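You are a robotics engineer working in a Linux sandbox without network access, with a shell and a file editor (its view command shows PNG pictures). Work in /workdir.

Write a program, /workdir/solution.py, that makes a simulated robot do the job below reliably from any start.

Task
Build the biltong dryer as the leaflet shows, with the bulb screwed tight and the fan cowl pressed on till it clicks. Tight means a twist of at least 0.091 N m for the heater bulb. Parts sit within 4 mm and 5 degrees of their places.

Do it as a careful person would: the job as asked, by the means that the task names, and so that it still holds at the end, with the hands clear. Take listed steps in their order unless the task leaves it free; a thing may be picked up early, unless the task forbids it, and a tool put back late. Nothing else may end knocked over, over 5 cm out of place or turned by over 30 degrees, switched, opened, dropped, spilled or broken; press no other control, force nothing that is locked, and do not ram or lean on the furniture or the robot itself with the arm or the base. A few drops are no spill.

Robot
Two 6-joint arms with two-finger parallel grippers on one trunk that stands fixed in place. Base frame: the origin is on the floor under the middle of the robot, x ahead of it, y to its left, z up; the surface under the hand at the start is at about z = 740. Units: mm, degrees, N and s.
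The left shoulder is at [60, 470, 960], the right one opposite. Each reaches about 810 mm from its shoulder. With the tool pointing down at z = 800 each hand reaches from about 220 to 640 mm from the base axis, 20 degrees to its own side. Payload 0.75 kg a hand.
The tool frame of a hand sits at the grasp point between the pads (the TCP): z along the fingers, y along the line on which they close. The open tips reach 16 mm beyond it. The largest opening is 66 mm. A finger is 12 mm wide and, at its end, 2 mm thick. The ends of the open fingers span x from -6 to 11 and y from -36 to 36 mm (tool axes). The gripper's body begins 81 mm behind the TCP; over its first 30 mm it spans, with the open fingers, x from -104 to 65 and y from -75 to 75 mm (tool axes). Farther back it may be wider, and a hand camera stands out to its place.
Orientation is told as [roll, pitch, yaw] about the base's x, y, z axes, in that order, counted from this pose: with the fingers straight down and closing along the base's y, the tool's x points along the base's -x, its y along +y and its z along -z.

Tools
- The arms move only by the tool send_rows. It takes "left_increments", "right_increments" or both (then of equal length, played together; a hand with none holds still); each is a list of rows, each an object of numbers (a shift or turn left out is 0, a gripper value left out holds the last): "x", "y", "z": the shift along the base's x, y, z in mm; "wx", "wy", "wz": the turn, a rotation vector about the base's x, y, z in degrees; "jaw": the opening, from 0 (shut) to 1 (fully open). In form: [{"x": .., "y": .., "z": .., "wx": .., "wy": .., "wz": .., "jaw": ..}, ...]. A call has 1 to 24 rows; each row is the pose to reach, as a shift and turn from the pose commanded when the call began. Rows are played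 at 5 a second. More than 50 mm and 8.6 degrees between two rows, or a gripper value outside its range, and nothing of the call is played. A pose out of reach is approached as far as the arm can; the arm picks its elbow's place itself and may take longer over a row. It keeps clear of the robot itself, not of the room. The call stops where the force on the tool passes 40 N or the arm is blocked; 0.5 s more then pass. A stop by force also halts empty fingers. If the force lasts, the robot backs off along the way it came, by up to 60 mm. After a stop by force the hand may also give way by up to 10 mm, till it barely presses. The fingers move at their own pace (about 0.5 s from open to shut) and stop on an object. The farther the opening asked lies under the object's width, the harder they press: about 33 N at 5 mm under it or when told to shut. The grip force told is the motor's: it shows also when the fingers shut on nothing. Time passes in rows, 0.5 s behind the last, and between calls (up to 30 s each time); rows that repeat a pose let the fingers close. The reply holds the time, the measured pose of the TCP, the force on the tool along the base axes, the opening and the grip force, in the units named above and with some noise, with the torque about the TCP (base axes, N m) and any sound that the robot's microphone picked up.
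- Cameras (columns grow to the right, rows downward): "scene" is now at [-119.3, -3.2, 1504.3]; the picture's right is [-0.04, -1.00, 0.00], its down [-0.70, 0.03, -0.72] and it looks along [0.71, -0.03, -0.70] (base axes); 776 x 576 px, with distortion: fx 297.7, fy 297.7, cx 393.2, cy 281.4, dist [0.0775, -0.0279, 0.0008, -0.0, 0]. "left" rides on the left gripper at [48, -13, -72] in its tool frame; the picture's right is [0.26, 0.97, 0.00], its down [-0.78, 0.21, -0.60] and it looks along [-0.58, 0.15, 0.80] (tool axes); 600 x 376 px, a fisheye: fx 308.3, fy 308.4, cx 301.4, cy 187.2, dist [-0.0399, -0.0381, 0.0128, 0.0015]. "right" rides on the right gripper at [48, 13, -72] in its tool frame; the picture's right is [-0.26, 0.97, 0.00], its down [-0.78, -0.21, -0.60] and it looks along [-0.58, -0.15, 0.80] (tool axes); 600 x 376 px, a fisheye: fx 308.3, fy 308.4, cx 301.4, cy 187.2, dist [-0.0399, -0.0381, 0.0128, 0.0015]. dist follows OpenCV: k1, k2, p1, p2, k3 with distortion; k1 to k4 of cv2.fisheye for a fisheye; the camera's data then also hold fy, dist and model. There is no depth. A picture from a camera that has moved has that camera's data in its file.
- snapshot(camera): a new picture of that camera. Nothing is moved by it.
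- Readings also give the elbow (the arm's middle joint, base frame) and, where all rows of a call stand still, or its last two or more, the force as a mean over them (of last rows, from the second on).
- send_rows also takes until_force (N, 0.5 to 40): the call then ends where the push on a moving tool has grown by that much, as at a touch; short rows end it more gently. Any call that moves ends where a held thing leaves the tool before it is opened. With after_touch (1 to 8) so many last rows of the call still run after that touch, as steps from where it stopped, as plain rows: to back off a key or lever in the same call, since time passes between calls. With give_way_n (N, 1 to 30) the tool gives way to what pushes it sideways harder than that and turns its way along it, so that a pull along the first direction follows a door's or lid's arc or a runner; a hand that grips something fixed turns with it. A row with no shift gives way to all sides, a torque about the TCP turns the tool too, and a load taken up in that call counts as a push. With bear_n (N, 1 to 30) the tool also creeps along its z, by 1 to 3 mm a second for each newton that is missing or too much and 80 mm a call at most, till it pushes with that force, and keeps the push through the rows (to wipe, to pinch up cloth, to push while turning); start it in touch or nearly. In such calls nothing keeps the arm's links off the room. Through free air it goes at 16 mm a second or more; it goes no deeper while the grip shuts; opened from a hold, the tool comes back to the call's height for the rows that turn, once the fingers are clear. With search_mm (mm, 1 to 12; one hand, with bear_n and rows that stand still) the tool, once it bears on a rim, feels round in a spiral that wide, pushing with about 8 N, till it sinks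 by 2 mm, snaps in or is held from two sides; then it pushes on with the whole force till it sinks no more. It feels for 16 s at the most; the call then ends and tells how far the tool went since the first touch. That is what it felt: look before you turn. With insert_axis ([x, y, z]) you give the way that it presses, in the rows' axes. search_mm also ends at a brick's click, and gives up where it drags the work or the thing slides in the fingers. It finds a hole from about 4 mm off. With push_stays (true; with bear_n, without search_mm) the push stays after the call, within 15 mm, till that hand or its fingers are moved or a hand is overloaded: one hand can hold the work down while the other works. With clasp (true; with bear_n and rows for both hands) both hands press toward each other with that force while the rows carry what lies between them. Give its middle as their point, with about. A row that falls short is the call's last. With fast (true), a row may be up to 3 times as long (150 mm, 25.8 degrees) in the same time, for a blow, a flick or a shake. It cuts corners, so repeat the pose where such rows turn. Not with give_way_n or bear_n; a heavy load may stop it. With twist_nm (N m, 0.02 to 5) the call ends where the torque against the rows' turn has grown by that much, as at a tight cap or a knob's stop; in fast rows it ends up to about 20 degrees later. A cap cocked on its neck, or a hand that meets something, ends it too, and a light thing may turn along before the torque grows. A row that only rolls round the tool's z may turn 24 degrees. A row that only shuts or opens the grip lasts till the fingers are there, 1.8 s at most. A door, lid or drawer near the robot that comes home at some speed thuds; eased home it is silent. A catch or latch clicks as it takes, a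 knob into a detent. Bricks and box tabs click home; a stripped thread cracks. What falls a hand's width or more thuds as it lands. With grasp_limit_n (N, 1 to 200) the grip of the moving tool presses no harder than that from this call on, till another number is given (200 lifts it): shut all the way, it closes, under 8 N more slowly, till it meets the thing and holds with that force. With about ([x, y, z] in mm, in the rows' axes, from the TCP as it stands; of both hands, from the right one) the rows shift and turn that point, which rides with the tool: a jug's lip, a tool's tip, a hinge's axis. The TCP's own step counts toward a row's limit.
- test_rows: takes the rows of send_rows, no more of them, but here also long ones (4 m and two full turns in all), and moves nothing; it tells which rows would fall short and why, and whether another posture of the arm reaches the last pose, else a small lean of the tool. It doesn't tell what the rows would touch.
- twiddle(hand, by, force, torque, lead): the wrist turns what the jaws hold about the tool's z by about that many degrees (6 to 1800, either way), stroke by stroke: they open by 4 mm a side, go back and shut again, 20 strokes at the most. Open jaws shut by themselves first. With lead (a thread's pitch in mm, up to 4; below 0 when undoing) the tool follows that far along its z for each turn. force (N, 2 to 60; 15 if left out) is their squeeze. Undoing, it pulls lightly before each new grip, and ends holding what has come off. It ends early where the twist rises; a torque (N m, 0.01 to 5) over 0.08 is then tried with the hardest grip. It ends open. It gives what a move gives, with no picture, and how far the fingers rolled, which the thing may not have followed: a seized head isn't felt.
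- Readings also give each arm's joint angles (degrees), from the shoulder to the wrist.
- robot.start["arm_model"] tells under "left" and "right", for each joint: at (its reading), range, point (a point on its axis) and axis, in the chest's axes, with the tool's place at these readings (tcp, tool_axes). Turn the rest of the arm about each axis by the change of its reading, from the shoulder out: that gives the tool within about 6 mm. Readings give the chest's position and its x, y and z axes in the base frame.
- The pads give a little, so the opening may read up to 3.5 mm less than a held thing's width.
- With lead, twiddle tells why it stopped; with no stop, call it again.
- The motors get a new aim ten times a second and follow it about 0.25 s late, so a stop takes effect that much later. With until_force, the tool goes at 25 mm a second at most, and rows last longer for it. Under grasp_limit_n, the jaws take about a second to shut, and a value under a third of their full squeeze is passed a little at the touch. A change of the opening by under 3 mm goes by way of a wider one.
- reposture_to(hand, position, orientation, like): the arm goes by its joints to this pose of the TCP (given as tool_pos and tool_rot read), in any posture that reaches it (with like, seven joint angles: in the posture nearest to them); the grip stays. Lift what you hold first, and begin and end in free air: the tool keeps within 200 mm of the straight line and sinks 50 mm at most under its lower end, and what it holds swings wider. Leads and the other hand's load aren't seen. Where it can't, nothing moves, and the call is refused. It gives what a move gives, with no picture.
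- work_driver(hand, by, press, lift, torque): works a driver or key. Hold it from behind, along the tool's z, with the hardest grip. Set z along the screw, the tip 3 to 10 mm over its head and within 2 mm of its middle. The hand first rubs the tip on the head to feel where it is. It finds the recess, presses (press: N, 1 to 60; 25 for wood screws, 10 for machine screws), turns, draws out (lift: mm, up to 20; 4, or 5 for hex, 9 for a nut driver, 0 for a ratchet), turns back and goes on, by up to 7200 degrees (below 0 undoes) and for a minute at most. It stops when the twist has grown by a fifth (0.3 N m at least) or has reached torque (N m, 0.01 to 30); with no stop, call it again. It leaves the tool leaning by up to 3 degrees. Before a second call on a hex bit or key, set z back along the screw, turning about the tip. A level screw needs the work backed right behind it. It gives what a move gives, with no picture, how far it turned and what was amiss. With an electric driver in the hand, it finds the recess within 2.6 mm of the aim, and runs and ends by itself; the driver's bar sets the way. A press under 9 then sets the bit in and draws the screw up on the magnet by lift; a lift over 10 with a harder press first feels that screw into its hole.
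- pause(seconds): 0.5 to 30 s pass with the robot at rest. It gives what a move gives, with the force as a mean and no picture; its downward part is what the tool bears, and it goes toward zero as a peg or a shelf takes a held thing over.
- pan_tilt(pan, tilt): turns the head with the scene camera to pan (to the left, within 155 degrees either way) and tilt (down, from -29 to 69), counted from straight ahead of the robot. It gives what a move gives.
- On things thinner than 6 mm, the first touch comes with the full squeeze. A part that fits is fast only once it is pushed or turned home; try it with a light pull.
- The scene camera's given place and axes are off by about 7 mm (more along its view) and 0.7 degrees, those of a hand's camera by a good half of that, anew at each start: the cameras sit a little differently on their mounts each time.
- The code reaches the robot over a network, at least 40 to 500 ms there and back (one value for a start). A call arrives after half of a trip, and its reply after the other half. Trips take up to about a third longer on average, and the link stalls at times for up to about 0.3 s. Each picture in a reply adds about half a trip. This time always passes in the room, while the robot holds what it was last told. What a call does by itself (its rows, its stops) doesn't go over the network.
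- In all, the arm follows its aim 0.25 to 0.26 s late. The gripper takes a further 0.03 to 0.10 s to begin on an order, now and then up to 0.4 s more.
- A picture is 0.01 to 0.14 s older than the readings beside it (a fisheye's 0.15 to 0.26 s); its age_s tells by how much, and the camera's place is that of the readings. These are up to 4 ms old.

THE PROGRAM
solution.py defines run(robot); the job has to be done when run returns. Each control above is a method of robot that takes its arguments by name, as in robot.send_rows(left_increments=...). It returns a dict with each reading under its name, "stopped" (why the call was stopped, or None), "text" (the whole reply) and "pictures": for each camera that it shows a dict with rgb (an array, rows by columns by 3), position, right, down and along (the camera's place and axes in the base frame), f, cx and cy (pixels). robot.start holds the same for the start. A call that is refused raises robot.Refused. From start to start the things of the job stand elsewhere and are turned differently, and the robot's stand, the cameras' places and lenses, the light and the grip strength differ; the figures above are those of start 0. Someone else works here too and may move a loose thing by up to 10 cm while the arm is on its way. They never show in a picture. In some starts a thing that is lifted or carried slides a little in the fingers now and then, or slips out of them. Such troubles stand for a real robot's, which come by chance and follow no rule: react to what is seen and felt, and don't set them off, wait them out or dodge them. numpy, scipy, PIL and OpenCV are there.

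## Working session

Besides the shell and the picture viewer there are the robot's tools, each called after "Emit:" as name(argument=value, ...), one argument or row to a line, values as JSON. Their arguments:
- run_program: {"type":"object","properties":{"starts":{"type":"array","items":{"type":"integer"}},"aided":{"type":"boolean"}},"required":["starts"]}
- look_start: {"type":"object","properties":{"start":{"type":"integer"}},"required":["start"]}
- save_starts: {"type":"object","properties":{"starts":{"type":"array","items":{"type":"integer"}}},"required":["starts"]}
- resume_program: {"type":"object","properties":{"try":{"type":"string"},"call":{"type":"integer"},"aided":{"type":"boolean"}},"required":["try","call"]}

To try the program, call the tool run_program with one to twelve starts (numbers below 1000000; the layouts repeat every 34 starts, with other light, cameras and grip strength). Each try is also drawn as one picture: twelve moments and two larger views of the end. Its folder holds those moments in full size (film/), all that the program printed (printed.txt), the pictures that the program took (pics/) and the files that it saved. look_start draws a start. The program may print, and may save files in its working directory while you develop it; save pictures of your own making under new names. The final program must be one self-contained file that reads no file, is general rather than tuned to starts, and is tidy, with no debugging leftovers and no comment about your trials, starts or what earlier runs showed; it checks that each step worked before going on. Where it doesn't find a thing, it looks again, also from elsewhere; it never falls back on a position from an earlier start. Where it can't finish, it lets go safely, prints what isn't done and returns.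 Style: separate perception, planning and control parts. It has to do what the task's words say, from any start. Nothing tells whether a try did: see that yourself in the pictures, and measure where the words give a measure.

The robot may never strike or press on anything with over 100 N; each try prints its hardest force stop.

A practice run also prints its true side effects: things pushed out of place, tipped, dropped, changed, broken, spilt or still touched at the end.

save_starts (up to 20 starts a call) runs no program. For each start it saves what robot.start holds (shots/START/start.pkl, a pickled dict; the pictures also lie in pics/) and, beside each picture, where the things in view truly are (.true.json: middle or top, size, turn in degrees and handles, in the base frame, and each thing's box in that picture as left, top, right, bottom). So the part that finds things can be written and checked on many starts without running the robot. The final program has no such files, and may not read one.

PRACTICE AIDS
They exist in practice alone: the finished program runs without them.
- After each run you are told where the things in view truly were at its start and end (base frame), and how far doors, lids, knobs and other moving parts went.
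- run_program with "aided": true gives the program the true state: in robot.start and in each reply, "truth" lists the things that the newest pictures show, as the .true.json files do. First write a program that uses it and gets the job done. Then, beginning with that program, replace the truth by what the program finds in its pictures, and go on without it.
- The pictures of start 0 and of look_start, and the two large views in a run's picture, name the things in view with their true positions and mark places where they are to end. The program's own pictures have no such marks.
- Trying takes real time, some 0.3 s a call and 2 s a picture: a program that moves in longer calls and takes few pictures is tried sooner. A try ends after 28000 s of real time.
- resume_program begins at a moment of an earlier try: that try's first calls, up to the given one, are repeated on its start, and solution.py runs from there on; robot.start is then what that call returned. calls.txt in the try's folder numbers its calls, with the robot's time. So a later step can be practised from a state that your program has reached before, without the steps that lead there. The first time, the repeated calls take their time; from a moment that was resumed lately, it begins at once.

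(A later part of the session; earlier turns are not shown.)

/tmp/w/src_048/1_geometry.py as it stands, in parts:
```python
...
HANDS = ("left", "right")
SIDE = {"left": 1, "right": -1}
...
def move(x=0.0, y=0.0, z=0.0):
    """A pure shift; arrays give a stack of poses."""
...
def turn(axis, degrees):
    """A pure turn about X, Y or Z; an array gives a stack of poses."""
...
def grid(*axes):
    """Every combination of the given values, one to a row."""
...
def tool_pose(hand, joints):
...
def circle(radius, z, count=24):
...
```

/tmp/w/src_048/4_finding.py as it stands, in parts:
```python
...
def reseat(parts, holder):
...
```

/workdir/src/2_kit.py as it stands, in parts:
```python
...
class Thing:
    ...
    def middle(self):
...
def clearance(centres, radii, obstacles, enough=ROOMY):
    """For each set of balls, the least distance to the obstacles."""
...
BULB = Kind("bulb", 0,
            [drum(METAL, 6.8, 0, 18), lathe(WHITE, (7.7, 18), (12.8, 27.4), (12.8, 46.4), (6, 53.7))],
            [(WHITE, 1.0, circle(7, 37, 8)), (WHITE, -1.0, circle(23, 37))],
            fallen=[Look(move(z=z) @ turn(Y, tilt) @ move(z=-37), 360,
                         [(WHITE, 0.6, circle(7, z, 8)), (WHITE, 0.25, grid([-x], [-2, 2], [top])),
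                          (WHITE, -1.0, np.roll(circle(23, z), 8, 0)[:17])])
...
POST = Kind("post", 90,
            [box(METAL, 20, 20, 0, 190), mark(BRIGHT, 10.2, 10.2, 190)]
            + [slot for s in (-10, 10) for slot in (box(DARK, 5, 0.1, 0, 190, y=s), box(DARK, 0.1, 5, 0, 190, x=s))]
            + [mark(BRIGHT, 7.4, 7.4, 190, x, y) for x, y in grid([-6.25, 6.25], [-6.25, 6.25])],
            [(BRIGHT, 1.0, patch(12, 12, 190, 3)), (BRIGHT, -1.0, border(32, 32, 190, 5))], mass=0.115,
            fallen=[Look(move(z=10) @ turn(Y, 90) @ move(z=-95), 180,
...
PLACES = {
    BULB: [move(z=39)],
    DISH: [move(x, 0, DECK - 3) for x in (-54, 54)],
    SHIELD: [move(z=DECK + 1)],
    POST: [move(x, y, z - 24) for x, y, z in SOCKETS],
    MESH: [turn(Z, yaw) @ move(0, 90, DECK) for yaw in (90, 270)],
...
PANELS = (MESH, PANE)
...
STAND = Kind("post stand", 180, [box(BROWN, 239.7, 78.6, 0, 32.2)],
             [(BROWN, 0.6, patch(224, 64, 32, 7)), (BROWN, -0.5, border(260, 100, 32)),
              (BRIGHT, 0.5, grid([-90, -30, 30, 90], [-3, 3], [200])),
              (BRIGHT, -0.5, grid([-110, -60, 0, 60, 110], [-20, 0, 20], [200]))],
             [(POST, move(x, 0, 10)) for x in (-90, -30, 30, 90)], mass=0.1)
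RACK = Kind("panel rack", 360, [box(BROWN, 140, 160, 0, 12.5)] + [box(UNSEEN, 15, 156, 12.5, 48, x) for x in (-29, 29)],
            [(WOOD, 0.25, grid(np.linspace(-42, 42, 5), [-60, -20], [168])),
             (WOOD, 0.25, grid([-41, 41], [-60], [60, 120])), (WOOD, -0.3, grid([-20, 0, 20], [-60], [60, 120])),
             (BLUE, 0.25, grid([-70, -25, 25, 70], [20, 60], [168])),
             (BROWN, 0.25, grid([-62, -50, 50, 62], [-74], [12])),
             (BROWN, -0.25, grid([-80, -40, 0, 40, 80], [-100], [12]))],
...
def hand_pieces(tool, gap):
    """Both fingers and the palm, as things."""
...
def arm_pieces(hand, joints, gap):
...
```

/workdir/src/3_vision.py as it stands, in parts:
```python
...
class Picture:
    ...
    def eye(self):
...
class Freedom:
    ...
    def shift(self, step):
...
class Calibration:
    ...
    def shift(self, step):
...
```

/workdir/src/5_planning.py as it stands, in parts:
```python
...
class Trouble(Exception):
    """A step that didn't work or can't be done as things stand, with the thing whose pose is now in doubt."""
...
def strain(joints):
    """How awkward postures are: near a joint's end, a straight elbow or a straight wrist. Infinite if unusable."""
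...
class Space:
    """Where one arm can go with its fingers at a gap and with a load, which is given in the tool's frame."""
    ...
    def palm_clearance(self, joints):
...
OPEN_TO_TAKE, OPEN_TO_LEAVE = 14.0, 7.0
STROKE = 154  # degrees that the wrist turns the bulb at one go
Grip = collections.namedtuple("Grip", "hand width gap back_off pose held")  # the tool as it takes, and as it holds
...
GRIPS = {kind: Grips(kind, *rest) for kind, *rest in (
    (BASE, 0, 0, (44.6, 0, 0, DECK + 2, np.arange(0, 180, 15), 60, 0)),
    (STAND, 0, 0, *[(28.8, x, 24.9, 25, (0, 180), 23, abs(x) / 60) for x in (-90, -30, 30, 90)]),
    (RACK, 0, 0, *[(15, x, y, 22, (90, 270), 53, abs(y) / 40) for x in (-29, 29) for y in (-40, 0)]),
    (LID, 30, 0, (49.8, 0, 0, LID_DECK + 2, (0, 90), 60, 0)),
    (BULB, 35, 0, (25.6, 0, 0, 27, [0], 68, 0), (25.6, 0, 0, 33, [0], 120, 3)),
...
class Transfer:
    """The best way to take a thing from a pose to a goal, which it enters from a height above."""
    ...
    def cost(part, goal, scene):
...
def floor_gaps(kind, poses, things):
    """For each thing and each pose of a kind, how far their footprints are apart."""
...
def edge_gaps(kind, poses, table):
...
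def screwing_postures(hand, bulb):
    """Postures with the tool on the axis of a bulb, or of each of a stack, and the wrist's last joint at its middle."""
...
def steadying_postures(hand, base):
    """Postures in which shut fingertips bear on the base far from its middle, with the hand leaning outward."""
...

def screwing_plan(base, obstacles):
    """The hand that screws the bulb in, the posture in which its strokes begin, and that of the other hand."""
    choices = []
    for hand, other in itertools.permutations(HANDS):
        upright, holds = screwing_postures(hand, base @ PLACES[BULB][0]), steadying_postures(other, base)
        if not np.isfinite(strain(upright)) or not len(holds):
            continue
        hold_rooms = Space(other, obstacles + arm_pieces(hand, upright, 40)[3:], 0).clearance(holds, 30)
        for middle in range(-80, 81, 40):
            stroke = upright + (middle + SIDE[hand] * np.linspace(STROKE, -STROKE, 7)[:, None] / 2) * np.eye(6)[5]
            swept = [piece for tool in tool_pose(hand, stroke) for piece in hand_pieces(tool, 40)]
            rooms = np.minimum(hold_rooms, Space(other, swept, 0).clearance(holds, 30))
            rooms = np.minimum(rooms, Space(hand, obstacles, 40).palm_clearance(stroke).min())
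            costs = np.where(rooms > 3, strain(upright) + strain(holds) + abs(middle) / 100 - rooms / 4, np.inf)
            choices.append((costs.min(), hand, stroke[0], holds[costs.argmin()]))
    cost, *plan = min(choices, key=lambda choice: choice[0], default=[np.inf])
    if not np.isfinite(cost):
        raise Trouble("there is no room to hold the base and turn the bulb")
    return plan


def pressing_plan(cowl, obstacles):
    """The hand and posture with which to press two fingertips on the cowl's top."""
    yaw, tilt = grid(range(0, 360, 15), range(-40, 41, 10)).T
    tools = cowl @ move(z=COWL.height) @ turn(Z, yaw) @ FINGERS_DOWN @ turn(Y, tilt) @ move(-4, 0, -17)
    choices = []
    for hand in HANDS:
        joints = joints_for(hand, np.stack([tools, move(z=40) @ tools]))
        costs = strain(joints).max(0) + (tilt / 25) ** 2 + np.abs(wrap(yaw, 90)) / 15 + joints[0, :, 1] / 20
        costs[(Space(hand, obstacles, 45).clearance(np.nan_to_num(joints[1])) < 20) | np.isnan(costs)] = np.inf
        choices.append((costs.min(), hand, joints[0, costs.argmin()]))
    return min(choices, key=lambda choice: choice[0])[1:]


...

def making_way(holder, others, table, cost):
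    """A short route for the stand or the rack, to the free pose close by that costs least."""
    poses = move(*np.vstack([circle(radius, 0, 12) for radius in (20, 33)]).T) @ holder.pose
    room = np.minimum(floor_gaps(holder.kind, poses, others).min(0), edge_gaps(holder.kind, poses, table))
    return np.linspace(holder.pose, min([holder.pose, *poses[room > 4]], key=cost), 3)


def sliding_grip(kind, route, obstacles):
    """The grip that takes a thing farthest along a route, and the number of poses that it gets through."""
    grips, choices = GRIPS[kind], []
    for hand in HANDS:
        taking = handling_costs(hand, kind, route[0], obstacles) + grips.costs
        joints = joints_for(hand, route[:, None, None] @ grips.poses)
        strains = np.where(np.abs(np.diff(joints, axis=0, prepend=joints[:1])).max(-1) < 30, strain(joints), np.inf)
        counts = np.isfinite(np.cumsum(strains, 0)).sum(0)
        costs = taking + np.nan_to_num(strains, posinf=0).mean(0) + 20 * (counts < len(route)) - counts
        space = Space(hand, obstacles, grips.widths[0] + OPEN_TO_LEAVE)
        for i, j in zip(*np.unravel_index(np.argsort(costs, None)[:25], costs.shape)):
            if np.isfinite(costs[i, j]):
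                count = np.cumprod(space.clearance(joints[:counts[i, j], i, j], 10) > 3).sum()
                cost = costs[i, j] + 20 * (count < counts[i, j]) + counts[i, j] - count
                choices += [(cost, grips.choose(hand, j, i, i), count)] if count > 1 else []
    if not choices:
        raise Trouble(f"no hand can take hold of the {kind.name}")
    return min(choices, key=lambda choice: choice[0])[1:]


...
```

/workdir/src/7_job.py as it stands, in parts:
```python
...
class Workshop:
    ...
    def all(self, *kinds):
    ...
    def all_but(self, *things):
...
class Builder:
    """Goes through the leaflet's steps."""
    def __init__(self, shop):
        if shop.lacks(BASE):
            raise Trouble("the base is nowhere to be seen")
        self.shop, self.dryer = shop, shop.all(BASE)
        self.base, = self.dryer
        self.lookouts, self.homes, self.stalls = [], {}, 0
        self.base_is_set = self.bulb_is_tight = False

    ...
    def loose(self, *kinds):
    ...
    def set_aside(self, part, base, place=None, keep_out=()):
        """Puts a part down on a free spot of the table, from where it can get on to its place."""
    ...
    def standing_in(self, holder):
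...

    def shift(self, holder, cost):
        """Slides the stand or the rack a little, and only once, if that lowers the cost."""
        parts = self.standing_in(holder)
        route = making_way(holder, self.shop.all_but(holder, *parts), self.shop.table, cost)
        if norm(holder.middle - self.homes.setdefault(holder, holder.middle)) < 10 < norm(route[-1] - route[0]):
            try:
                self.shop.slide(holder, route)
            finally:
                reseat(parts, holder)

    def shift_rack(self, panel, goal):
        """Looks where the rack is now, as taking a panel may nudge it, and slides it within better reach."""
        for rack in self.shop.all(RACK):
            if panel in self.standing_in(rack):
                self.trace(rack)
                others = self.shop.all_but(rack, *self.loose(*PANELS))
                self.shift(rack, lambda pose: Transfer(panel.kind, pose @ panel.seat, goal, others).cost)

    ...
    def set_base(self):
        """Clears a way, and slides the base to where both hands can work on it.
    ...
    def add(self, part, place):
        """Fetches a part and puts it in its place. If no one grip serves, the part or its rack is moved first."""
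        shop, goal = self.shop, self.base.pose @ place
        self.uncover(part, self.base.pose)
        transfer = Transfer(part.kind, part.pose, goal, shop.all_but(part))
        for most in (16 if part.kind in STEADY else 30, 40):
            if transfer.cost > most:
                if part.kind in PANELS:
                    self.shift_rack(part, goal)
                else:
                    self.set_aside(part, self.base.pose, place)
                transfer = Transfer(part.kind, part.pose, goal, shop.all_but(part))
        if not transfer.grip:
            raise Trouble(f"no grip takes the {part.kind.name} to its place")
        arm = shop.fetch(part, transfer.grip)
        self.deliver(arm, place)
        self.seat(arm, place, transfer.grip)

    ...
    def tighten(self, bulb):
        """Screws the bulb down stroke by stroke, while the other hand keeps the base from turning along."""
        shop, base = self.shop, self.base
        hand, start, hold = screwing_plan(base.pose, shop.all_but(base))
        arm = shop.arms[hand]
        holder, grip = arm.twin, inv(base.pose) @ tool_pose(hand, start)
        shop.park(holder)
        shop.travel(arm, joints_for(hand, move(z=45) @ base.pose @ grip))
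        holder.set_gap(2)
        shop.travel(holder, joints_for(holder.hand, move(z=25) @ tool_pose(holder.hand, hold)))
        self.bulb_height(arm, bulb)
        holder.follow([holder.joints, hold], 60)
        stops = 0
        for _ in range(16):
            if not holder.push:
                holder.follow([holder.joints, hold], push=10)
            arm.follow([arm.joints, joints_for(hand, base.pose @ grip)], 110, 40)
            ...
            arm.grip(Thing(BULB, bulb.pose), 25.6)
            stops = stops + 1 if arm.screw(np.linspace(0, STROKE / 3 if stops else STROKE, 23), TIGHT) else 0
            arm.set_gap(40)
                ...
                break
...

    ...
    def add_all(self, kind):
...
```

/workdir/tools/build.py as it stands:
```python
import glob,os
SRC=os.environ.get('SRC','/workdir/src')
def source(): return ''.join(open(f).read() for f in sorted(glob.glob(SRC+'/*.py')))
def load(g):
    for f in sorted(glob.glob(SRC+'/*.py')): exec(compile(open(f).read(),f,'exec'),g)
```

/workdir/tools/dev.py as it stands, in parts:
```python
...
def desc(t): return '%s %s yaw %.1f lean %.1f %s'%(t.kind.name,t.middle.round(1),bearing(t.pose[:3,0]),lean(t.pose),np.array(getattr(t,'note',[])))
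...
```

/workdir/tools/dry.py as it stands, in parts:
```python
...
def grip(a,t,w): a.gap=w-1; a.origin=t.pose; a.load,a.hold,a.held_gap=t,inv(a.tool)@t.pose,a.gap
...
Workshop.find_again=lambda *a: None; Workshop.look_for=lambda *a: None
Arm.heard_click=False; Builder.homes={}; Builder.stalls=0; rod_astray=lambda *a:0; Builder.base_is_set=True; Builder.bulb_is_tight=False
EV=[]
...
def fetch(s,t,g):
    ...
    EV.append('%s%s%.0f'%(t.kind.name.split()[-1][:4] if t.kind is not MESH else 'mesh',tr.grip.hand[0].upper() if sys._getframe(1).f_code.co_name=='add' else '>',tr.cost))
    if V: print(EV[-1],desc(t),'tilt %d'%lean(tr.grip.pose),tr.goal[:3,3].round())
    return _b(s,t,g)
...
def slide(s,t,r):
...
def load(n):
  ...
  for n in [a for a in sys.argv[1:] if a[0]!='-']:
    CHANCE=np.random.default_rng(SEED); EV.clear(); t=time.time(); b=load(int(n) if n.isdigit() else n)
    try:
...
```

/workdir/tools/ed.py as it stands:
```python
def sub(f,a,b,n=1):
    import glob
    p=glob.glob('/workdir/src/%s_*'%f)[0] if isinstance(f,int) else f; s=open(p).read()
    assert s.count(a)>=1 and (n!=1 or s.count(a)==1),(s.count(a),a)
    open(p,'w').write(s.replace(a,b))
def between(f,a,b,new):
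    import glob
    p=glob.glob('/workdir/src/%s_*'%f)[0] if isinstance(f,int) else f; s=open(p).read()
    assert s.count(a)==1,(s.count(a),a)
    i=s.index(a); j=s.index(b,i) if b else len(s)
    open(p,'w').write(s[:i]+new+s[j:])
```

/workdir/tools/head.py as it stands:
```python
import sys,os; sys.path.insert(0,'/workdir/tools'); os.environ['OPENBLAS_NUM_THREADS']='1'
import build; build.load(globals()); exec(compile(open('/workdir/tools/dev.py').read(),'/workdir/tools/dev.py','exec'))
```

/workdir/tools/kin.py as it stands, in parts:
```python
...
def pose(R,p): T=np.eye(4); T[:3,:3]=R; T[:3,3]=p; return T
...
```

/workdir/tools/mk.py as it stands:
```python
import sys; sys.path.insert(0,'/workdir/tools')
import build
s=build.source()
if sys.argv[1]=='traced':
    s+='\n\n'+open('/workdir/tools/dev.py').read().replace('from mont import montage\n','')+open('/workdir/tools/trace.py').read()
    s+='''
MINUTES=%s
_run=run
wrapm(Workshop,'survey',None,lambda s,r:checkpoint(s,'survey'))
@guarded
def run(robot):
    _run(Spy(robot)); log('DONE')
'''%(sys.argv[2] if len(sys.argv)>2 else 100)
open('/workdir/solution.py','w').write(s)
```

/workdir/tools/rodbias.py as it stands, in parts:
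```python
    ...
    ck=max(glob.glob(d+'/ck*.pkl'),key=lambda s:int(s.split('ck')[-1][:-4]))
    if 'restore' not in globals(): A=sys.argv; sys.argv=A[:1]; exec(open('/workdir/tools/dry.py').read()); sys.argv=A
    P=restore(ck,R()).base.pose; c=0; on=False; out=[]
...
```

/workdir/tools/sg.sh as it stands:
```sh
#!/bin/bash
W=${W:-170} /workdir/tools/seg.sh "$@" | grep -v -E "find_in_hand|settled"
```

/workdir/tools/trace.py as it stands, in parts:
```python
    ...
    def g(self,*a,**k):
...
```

View /workdir/runs/048_start192/film.png

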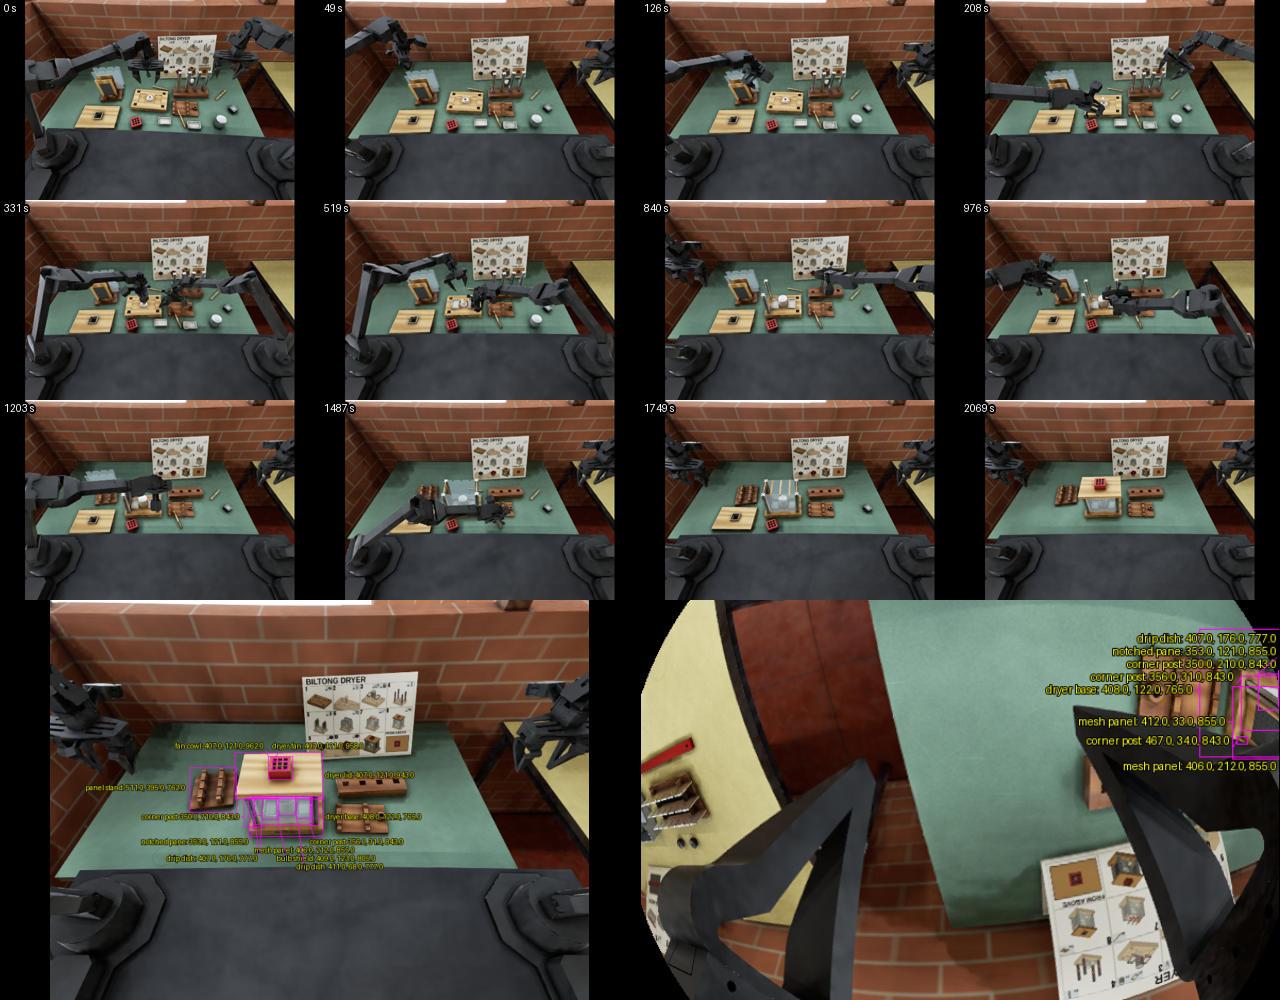

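```bash
cd /workdir; W=150 tools/sg.sh 048_start188 102 106 all; for d in runs/048_start*; do echo -n "$(basename $d) "; grep -E "TAKE (notched|mesh)" $d/log.txt | sed -E 's/.*TAKE (n|m)[^\[]*.*(left|right) tilt (-?[0-9]+) roll (-?[0-9]+).*/\1:\3,\4/' | tr '\n' ' '; grep TROUBLE $d/log.txt | sed 's/TROUBLE //' | sort | uniq -c | tr -s ' ' | tr '\n' ';'; echo; done; W=150 tools/sg.sh 048_start198 513 516 all; grep -n "^GRIPS" -A14 src/5_planning.py
```

```text
#102 send l 2 cpu0.0 t268.4 [688.2, 204.7, 799.1] F [-30.2, 12.3, 2.7] gap 43.6 
#103 send l 2 cpu0.0 t269.6 [689.0, 204.6, 799.8] F [-12.4, 5.1, 2.8] gap 51.9 
#104 repo l 0 cpu0.0 t270.4 [689.1, 204.1, 800.2] F [18.6, -8.1, -2.6] gap 51.9 
#105 send l 14 cpu0.0 t274.0 [676.3, 212.2, 824.7] F [0.3, -0.4, -2.7] gap 51.9 
#106 send l 2 cpu0.0 t275.2 [676.0, 211.9, 824.8] F [-1.5, -0.3, -2.0] gap 66.0 
048_start170 m:22,0 m:45,-7 n:45,-7 n:36,21 
048_start172 m:0,0 m:29,0 n:10,7 n:14,14  1 the base doesn't follow the hand; 1 the base slipped out of the fingers; 1 the rod isn't where it was;
048_start181 m:22,0 m:29,0 n:23,7 n:30,21  1 the rod isn't where it was;
048_start183 m:0,0 m:29,0 n:7,0 n:37,0 
048_start184 m:22,0 m:45,6 n:30,-6 n:38,-6  1 the base isn't where it was left; 1 the cowl isn't where it was;
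048_start185 m:7,0 m:29,0 n:7,0 n:16,-6 
048_start186 m:22,0 m:7,0 n:10,-7 n:26,-14 
048_start188 m:7,0 m:37,0 n:16,-7 n:20,-14  1 the base doesn't get to where it is slid; 1 the base slipped out of the fingers; 1 the left arm was stopped on its way;
048_start190 m:7,0 m:45,0 n:14,0 n:38,7 
048_start192 m:0,0 m:37,0 n:7,0 n:37,0  2 a post isn't seen in its socket; 2 the lid slipped out of the fingers; 1 the notched pane doesn't go in; 1 the post slipped out of the fingers;
048_start193 m:7,0 m:37,0 n:22,0 n:37,0  1 the cowl isn't where it was;
048_start198 m:10,-7 m:38,-7 n:42,21 n:22,21  7 no grip takes the notched pane to its place; 1 the notched pane isn't where it was;
#513 send l 2 cpu0.0 t1144.8 [615.3, 267.2, 903.5] F [-1.6, -0.4, -0.9] gap 9.4 
#514 send l 14 cpu0.0 t1148.3 [616.8, 265.8, 960.4] F [12.6, -8.1, 0.4] gap 3.5 
#515 send l 20 cpu1.6 t1154.5 [359.7, 20.0, 1107.3] F [-5.8, 15.3, -11.0] gap 3.5 
#516 send r 22 cpu0.5 t1160.1 [289.6, -240.9, 950.3] F [-2.2, 1.0, -3.3] gap 66.1 
268:GRIPS = {kind: Grips(kind, *rest) for kind, *rest in (
269-    (BASE, 0, 0, (44.6, 0, 0, DECK + 2, np.arange(0, 180, 15), 60, 0)),
270-    (STAND, 0, 0, *[(28.8, x, 24.9, 25, (0, 180), 23, abs(x) / 60) for x in (-90, -30, 30, 90)]),
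271-    (RACK, 0, 0, *[(15, x, y, 22, (90, 270), 53, abs(y) / 40) for x in (-29, 29) for y in (-40, 0)]),
272-    (LID, 30, 0, (49.8, 0, 0, LID_DECK + 2, (0, 90), 60, 0)),
273-    (BULB, 35, 0, (25.6, 0, 0, 27, [0], 68, 0), (25.6, 0, 0, 33, [0], 120, 3)),
274-    (DISH, 30, 0, (45.4, 0, 0, 6, [90], 60, 0), (3, 21.2, 0, 7, (90, 270), 38, 3), (3, 0, 35.7, 7, (0, 180), 30, 4)),
275-    (SHIELD, 40, 0, (54, 0, 0, 40, [0], 68, 0), (54, 0, 0, 52, [0], 45, 2)),
276-    (POST, 45, 0, (20, 0, 0, 155, [0], 90, 0)),
277-    (MESH, 58, 14, (4, 0, 0, 142, [0], 60, 0)),
278-    (PANE, 58, 21, *[(4, x, 0, 138, [0], 60, abs(x) / 10) for x in (-25, 0, 25)]),
279-    (ROD, 30, 21, *[(9.5, x, 0, -0.7, [0], 60, (x / 25) ** 2) for x in (-40, -20, 0, 20, 40)]),
280-    (FAN, 30, 0, (38.6, 0, 0, 14, [0], 60, 0)),
281-    (COWL, 40, 0, (57.7, 0, 0, 12, [0], 60, 0)))}
282-
```

```bash
cd /workdir; cat > /tmp/w/t1/e.py <<'EOF'
exec(open('/workdir/tools/ed.py').read())
between(5,'def making_way(','def sliding_grip(','''def making_way(holder, home, others, table, cost):
    """A short route for the stand or the rack, to the free pose close to its home that costs least."""
    middles = home + np.vstack([circle(radius, 0, 12) for radius in (20, 33)])
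    poses = move(*(middles - holder.middle)[:, :2].T) @ holder.pose
    room = np.minimum(floor_gaps(holder.kind, poses, others).min(0), edge_gaps(holder.kind, poses, table))
    goal = min([holder.pose, *poses[room > 4]], key=lambda pose: cost(pose) + (pose is not holder.pose))
    return np.linspace(holder.pose, goal, 3)


''')
between(7,'    def shift(self, holder, cost):','    def shift_rack(','''    def shift(self, holder, cost):
        """Slides the stand or the rack a little, and a few times at most, if that lowers the cost."""
        parts, home = self.standing_in(holder), self.homes.setdefault(holder, holder.middle)
        route = making_way(holder, home, self.shop.all_but(holder, *parts), self.shop.table, cost)
        if norm(route[-1] - route[0]) > 10 and self.shifts[holder] < 3:
            self.shifts[holder] += 1
            try:
                self.shop.slide(holder, route)
            finally:
                reseat(parts, holder)

''')
sub(7,'''        self.lookouts, self.homes, self.stalls = [], {}, 0
''','''        self.homes = {holder: holder.middle for holder in shop.all(STAND, RACK)}
        self.lookouts, self.shifts, self.stalls = [], collections.Counter(), 0
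''')
sub(7,'''If no one grip serves, the part or its rack is moved first."""''','''If no one grip serves, the part or its rack is moved first.

        So is a rack that is reached only with the hand rolled far over, as the panel would lever it away.
        """''')
sub(7,'''            if transfer.cost > most:
                if part.kind in PANELS:
                    self.shift_rack(part, goal)
                else:
                    self.set_aside(part, self.base.pose, place)
                transfer = Transfer(part.kind, part.pose, goal, shop.all_but(part))
''','''            if part.kind in PANELS and (transfer.cost > most or abs((part.pose @ transfer.grip.pose)[2, 1]) > 0.3):
                self.shift_rack(part, goal)
            elif transfer.cost > most:
                self.set_aside(part, self.base.pose, place)
            else:
                break
            transfer = Transfer(part.kind, part.pose, goal, shop.all_but(part))
''')
sub('/workdir/tools/dry.py','Builder.homes={};','Builder.homes={}; Builder.shifts=collections.Counter();')
sub('/workdir/tools/dry.py',"    if V: print(EV[-1],desc(t)","    if t.kind in PANELS: EV[-1]+='r%d'%abs(np.degrees(np.arcsin((t.pose@g.pose)[2,1]))).round()\n    if V: print(EV[-1],desc(t)")
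EOF
python /tmp/w/t1/e.py; python tools/dry.py 28 0 3 19 > /tmp/w/t1/o0 2>&1 & python tools/dry.py 26 11 16 21 > /tmp/w/t1/o1 2>&1; wait; cat /tmp/w/t1/o0 /tmp/w/t1/o1
```

```text
28 26s cowl>1 @364,61,2 bulbR1 dishR6 dishR8 shieR1 postR4 postR1 postR1 postR2 meshL4r7 meshL4r7 holder[-29.  16.] paneL7r7 paneL6r21 rodR3 rodR5 rodR9 lidL1 fanR5 cowlL2
0 26s cowl>0 @384,50,176 bulbR1 dishR6 dishR6 shieR1 postR4 postR2 postR2 postR0 meshL1r0 meshL7r7 paneL11r7 holder[-29. -16.] paneL7r14 rodR4 rodR13 rodR15 lidL1 fanR5 cowlL2
3 28s cowl>0 @387,58,-6 bulbL1 rod>2 dishR6 dishR8 shieR1 postR4 postR3 postR3 postR1 meshL2r0 meshL5r0 paneL10r7 holder[-29. -16.] paneL5r14 rodR3 rodR5 rodR8 lidL1 fanR5 cowlL2
19 32s cowl>0 rod>1 @323,132,-91 bulbR2 dishR8 dishL9 shieR2 postL4 postR5 postR2 postR3 meshL0r0 meshL1r0 paneL1r0 paneL2r7 rodL0 rodL5 rodR9 lidL0 fanR6 cowlL1
26 32s cowl>0 dish>0 @345,79,83 post>1 bulbR8 dishL5 dishR7 shieR4 postR4 postR0 postR1 postL1 meshL1r0 meshL4r7 paneL5r14 holder[-33.   0.] paneL7r14 rodR5 rodR6 rod>1 rodL6 lidL1 fanR4 cowlL1
11 26s cowl>0 dish>0 @351,122,179 bulbL0 dishL5 dishR10 shieR2 rakel146 rakel149 rakel152 postR3 postL5 postR2 postR2 meshL0r0 meshL1r0 paneL4r7 paneL7r14 rodR4 rodL6 rodR9 lidL0 fanR7 cowlL1
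16 29s dish>1 @341,164,98 bulbR4 dishL4 dishL6 shieR3 postR7 postR3 postR2 postL3 meshL1r0 meshL1r0 paneL2r7 paneL4r14 rodL1 rodR13 holder[-29.  16.] rod>9 rodL1 lidL0 fan>0 fanL4 cowlL2
Trouble: there is no room to hold the base and turn the bulb
Trouble: there is no room to hold the base and turn the bulb
Trouble: there is no room to hold the base and turn the bulb
Trouble: there is no room to hold the base and turn the bulb
Trouble: there is no room to hold the base and turn the bulb
Trouble: there is no room to hold the base and turn the bulb
21 12s @366,170,4 post>1 post>1 bulb>11 bulbR11 !(there is no room to hold the base and turn the bulb) !(there is no room to hold the base and turn the bulb) !(there is no room to hold the base and turn the bulb) !(there is no room to hold the base and turn the bulb) !(there is no room to hold the base and turn the bulb) !(there is no room to hold the base and turn the bulb) !(there is no room to hold the base and turn the bulb) FAILED
```

```bash
cd /workdir; cat > /tmp/w/t1/d21.py <<'EOF'
import sys; sys.argv=['x']
__name__='x'
exec(open('/workdir/tools/dry.py').read())
for seed in range(3):
    CHANCE=np.random.default_rng(seed); EV.clear()
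    b=load(21)
    if not seed:
        for t in b.shop.things: print(desc(t))
    b.set_base(); b.add_all(BULB); print(EV,desc(b.base),[desc(p) for p in b.loose(POST)])
    for t in [None]+b.shop.all_but(b.base):
        try: screwing_plan(b.base.pose,b.shop.all_but(b.base,t)); print('ok without',t and desc(t)); 
        except Trouble: continue
        if t is None: break
EOF
python /tmp/w/t1/d21.py & python tools/dry.py -s1 21 2>&1 | tail -1; wait
```

```text
platform [-112.     0.   767.5] yaw 0.0 lean 0.0 []
base [409.5 200.8 763.9] yaw -0.6 lean 0.0 [0.7  0.91]
lid [319.9 417.2 754.1] yaw 87.6 lean 0.0 [0.7  0.68]
post stand [ 529.4 -137.8  756. ] yaw 90.4 lean 0.1 [0.77 0.68]
post [ 529.9 -227.8  845. ] yaw 90.4 lean 0.1 []
post [ 529.5 -167.8  845. ] yaw 90.4 lean 0.1 []
post [ 529.  -107.8  844.9] yaw 90.4 lean 0.1 []
post [528.6 -47.8 844.9] yaw 90.4 lean 0.1 []
leaflet [ 806.9 -218.   873.8] yaw -92.2 lean 0.6 [0.78 0.94]
panel rack [534.7 433.5 763.9] yaw -60.4 lean 0.0 [0.77 0.9 ]
mesh panel [482.5 403.9 836. ] yaw -60.4 lean 0.0 []
mesh panel [517.3 423.6 836. ] yaw -60.4 lean 0.0 []
notched pane [552.1 443.4 836.1] yaw -60.4 lean 0.0 []
notched pane [586.9 463.1 836.1] yaw -60.4 lean 0.0 []
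tray [ 404.8 -105.3  750.6] yaw -90.7 lean 0.0 [0.9  0.77]
cowl [643.8 165.7 753.7] yaw -22.1 lean 0.3 [0.68 0.96]
dish [442.4  49.3 749.3] yaw 80.8 lean 0.5 [0.73 0.77]
dish [293.8  44.  749.1] yaw -73.3 lean 0.4 [0.73 0.75]
shield [ 636.  -248.9  772.8] yaw -0.4 lean 0.7 [0.78 0.89]
fan [ 290.8 -254.2  751.1] yaw 30.3 lean 0.3 [0.62 0.81]
bulb [641.1 -95.6 766.9] yaw -2.6 lean 0.0 [0.62 0.81]
rod [ 511.8 -322.   744. ] yaw -41.8 lean 0.0 [0.86 0.97]
rod [ 378.4 -339.9  744.3] yaw 15.0 lean 0.0 [0.76 0.96]
rod [588.4  38.3 744.7] yaw -20.5 lean 0.0 [0.77 0.95]
['post>1', 'post>0', 'bulbR14'] base [368.7 169.9 763.7] yaw 4.5 lean 0.0 [0.7  0.91] ['post [ 529.9 -227.8  845. ] yaw 90.4 lean 0.1 []', 'post [ 290. -120.  835.] yaw 0.0 lean 0.0 []', 'post [290. -60. 835.] yaw 75.0 lean 0.0 []', 'post [528.6 -47.8 844.9] yaw 90.4 lean 0.1 []']
ok without None
['post>2', 'post>1', 'bulbR15'] base [367.2 171.3 763.7] yaw 4.2 lean 0.0 [0.7  0.91] ['post [ 529.9 -227.8  845. ] yaw 90.4 lean 0.1 []', 'post [ 290. -120.  835.] yaw 60.0 lean 0.0 []', 'post [290. -40. 835.] yaw 45.0 lean 0.0 []', 'post [528.6 -47.8 844.9] yaw 90.4 lean 0.1 []']
ok without None
['post>2', 'post>1', 'bulb>15', 'bulbL0'] base [369.2 172.5 763.7] yaw 4.6 lean 0.0 [0.7  0.91] ['post [ 529.9 -227.8  845. ] yaw 90.4 lean 0.1 []', 'post [ 290. -120.  835.] yaw 0.0 lean 0.0 []', 'post [290. -40. 835.] yaw 45.0 lean 0.0 []', 'post [528.6 -47.8 844.9] yaw 90.4 lean 0.1 []']
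ok without None
21 30s @369,171,4 post>1 post>0 bulbR15 dishL6 dishL7 shieR7 cowl>3 rod>5 postL1 postL1 postR1 postL5 meshL0r0 meshL0r0 paneL0r0 paneL1r0 rodL1 rodR10 rodR15 lidL0 fanR16 cowlL1
```

```bash
cd /workdir; cat > /tmp/w/t1/d21.py <<'EOF'
import sys; A=sys.argv[1:]; sys.argv=['x']
__name__='x'
exec(open('/workdir/tools/dry.py').read())
for seed in map(int,A):
    CHANCE=np.random.default_rng(seed if seed>2 else 0); rng=np.random.default_rng(seed); EV.clear()
    for g in GRIPS.values(): g.tried={h:[] for h in HANDS}
    b=load(21)
    b.set_base(); b.add_all(BULB); print(seed,EV,desc(b.base)[:40],[p.middle[:2].round() for p in b.loose(POST)][1:3])
    for t in [None]+b.shop.all_but(b.base):
        try: p=screwing_plan(b.base.pose,b.shop.all_but(b.base,t)); print('   ok without',t and desc(t),p[0],tool_pose(HANDS[p[0]=='left'],p[2])[:3,3].round()); 
        except Trouble: continue
        if t is None: break
    if seed==0:
      for dy in range(-20,21,5):
        s=''
        for dx in range(-20,21,5):
            try: s+=screwing_plan(move(dx,dy)@b.base.pose,b.shop.all_but(b.base))[0][0]
            except Trouble: s+='.'
        print(dy,s)
EOF
python /tmp/w/t1/d21.py 0 1 2 > /tmp/w/t1/o0 & python /tmp/w/t1/d21.py 3 4 5 6 7; wait; cat /tmp/w/t1/o0; grep -n "ELBOW_ROOM" src/*.py
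```

```text
3 ['post>1', 'post>1', 'bulb>11', 'bulbR11'] base [368.  169.6 763.7] yaw 4.3 lean 0. [array([370.,  20.]), array([290., -60.])]
   ok without None left [304.  89. 787.]
4 ['post>1', 'post>0', 'bulbR15'] base [370.7 170.6 763.7] yaw 4.4 lean 0. [array([ 290., -120.]), array([290., -60.])]
   ok without None left [436.  96. 786.]
5 ['post>1', 'post>0', 'bulbR15'] base [370.6 170.3 763.7] yaw 4.5 lean 0. [array([ 290., -120.]), array([290., -60.])]
   ok without None left [436.  96. 786.]
6 ['post>1', 'post>0', 'bulbR15'] base [369.9 170.9 763.7] yaw 4.4 lean 0. [array([ 290., -120.]), array([290., -60.])]
   ok without None left [436.  96. 786.]
7 ['post>1', 'post>0', 'bulbR15'] base [373.7 169.8 763.7] yaw 4.7 lean 0. [array([ 290., -120.]), array([290., -60.])]
   ok without None left [440.  96. 786.]
0 ['post>1', 'post>0', 'bulbR14'] base [368.7 169.9 763.7] yaw 4.5 lean 0. [array([ 290., -120.]), array([290., -60.])]
   ok without None left [434.  96. 786.]
-20 lllllllll
-15 lllllllll
-10 lllllllll
-5 lllllllll
0 lllllll.l
5 llllll..l
10 llllll..l
15 lllllllll
20 lllllllll
1 ['post>1', 'post>0', 'bulbR15'] base [369.7 172.  763.7] yaw 4.6 lean 0. [array([ 290., -120.]), array([290., -60.])]
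   ok without None left [436.  98. 786.]
2 ['post>1', 'post>0', 'bulbR15'] base [368.8 171.1 763.7] yaw 4.5 lean 0. [array([ 290., -120.]), array([290., -60.])]
   ok without None left [435.  97. 786.]
src/2_kit.py:186:ELBOW_ROOM = Kind("elbow room", 90, [box(UNSEEN, 360, 360, 0, 20)])
src/7_job.py:328:                    self.set_aside(other, base, keep_out=[*keep_out, Thing(ELBOW_ROOM, move(*part.middle))])
```

```bash
cd /workdir; cat > /tmp/w/t1/e.py <<'EOF'
exec(open('/workdir/tools/ed.py').read())
between(5,'def screwing_plan(','def pressing_plan(','''def screwing_choices(base, obstacles, angle):
    """Yields the ways to screw the bulb in by strokes of an angle: the cost, the hand, and both hands' postures."""
    for hand, other in itertools.permutations(HANDS):
        upright, holds = screwing_postures(hand, base @ PLACES[BULB][0]), steadying_postures(other, base)
        if not np.isfinite(strain(upright)) or not len(holds):
            continue
        hold_rooms = Space(other, obstacles + arm_pieces(hand, upright, 40)[3:], 0).clearance(holds, 30)
        for middle in range(-80, 81, 40):
            stroke = upright + (middle + SIDE[hand] * np.linspace(angle, -angle, 7)[:, None] / 2) * np.eye(6)[5]
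            swept = [piece for tool in tool_pose(hand, stroke) for piece in hand_pieces(tool, 40)]
            rooms = np.minimum(hold_rooms, Space(other, swept, 0).clearance(holds, 30))
            rooms = np.minimum(rooms, Space(hand, obstacles, 40).palm_clearance(stroke).min())
            costs = np.where(rooms > 3, strain(upright) + strain(holds) + abs(middle) / 100 - rooms / 4, np.inf)
            if np.isfinite(costs.min()):
                yield costs.min(), hand, stroke[0], holds[costs.argmin()]


def screwing_plan(base, obstacles):
    """The widest stroke that has room: its angle, its hand, the posture where it begins, and that of the other hand."""
    for angle in STROKES:
        if choices := list(screwing_choices(base, obstacles, angle)):
            return angle, *min(choices, key=lambda choice: choice[0])[1:]
    raise Trouble("there is no room to hold the base and turn the bulb")


''')
sub(5,"STROKE = 154  # degrees that the wrist turns the bulb at one go","STROKES = (154, 110, 70)  # degrees that the wrist may turn the bulb at one go")
sub(7,"hand, start, hold = screwing_plan","angle, hand, start, hold = screwing_plan")
sub(7,"for _ in range(16):\n            if not holder.push","for _ in range(2500 // angle):\n            if not holder.push")
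sub(7,"STROKE / 3 if stops else STROKE","51 if stops else angle")
EOF
python /tmp/w/t1/e.py; grep -n "STROKE" src/*.py; cat > /tmp/w/t1/d21.py <<'EOF'
import sys; A=sys.argv[1:]; sys.argv=['x']
__name__='x'
exec(open('/workdir/tools/dry.py').read())
for n in map(int,A):
    CHANCE=np.random.default_rng(0); rng=np.random.default_rng(3); EV.clear()
    for g in GRIPS.values(): g.tried={h:[] for h in HANDS}
    b=load(n)
    b.set_base(); b.add_all(BULB); s=''
    for dx,dy in grid(*[(-12,0,12)]*2):
            try: s+=str(STROKES.index(screwing_plan(move(dx,dy)@b.base.pose@turn(Z,rng.normal(0,3)),b.shop.all_but(b.base))[0]))
            except Trouble: s+='.'
    print(n,s,' '.join(EV),flush=True)
EOF
python /tmp/w/t1/d21.py 21 $(seq 0 15) > /tmp/w/t1/o0 2>&1 & python /tmp/w/t1/d21.py $(seq 16 20) $(seq 22 33) 2>&1; wait; cat /tmp/w/t1/o0
```

```text
src/5_planning.py:229:STROKES = (154, 110, 70)  # degrees that the wrist may turn the bulb at one go
src/5_planning.py:492:    for angle in STROKES:
16 000000000 bulbR10
17 000000000 bulbL1
18 000000000 cowl>0 dish>3 rod>1 bulbR2
19 000000000 cowl>0 rod>1 bulbR2
20 000000000 bulbR1
22 000000000 bulbR11
23 000000000 bulb>10 bulbR3
24 000000000 cowl>0 bulb>1 bulbL0
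25 000000000 bulbR4
26 000000000 cowl>0 dish>0 post>1 bulbR8
27 000000000 cowl>0 bulb>14 bulbL0
28 000000000 cowl>1 bulbR1
29 000000000 cowl>0 dish>0 rod>1 bulbR2
30 000000000 dish>0 bulbL2
31 000000000 cowl>0 bulbR1
32 000000000 cowl>0 rod>1 bulbR1
33 000000000 bulbL0
21 220202022 post>1 post>1 bulb>11 bulbR11
0 000000000 cowl>0 bulbR1
1 000000000 cowl>0 dish>0 rod>1 bulbL2
2 000000000 cowl>0 dish>1 rod>0 bulbL1
3 000000000 cowl>0 bulbL1
4 000000000 dish>0 bulbR2
5 000000000 rod>1 bulbR4
6 000000000 cowl>0 bulbR1
7 000000000 cowl>0 dish>0 bulb>1 bulbL0
8 000000000 cowl>1 dish>2 rod>1 bulbR1
9 000000000 cowl>0 dish>0 shie>0 bulb>0 bulbL0
10 000000000 bulbL7
11 000000000 cowl>0 dish>0 bulbL0
12 000000000 cowl>0 dish>1 post>0 bulbR7
13 000000000 rod>1 bulbR4
14 000000000 cowl>0 bulbR1
15 000000000 cowl>0 bulbR2
```

```bash
cd /workdir; sed -i 's/CHANCE=np.random.default_rng(SEED); EV.clear(); t=time.time()/CHANCE=np.random.default_rng(SEED); [l.clear() for g in GRIPS.values() for l in g.tried.values()]; EV.clear(); t=time.time()/' tools/dry.py; python tools/dry.py -s5 $(seq 0 16) > /tmp/w/t1/o0 2>&1 & python tools/dry.py -s5 $(seq 17 33) > /tmp/w/t1/o1 2>&1; wait; cat /tmp/w/t1/o0 /tmp/w/t1/o1 | grep -v "^Trouble" | sed -E 's/ [a-z]+[LR>]([0-9]|1[0-3])(r[0-9]|r14)?\b//g' | cut -c1-260
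```

```text
Still running in the background as job /tmp/bash_jobs.1000/eaf0c6261772 (pid 17339).
```

```bash
cat /tmp/bash_jobs.1000/eaf0c6261772/stdout
```

```text
0 28s @383,50,176 holder[-29. -16.] rodR15
1 38s @360,149,18
2 48s @359,150,-83
3 30s @390,58,-5 holder[-29. -16.]
4 30s @366,90,-5
5 32s @351,172,0 postL15
6 36s @342,72,81
7 39s @423,99,170 postR25
8 38s @353,65,-1
9 40s @348,93,87 postR17
10 35s @382,104,-2 postR21
11 31s @351,123,178 rakel146 rakel149 rakel152 holder[-29.  16.]
12 34s @379,15,-7 raker128 raker140 rodR15
13 46s @414,133,-97
14 37s @382,59,79
15 39s @317,127,-95
16 35s @399,185,78 holder[-29.  16.]
17 35s @366,116,85
18 34s @344,132,-92
19 36s @324,127,-91
20 36s @367,50,-4
21 30s @370,170,4 bulbR15 rodR15 fanR16
22 35s @409,123,91 postL15 !(the left arm finds no free way)
23 41s @372,79,76
24 35s @367,123,-2
25 43s @399,151,-96
26 39s @348,78,83 holder[-33.   0.]
27 42s @358,146,-4 bulb>14
28 31s @364,59,2 holder[-29.  16.] paneL6r21
29 39s @354,112,0 rodR15
30 40s @381,116,82
31 42s @337,79,0
32 39s @365,67,-4
33 45s @394,98,74
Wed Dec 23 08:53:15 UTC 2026
```

```bash
cd /workdir; python tools/mk.py final; awk 'length($0)>120' solution.py; python tools/mk.py traced 100; python -c "
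import ast; ast.parse(open('solution.py').read())"; rm -rf /tmp/w/src_049; cp -r src /tmp/w/src_049
```

```text
(no output)
```

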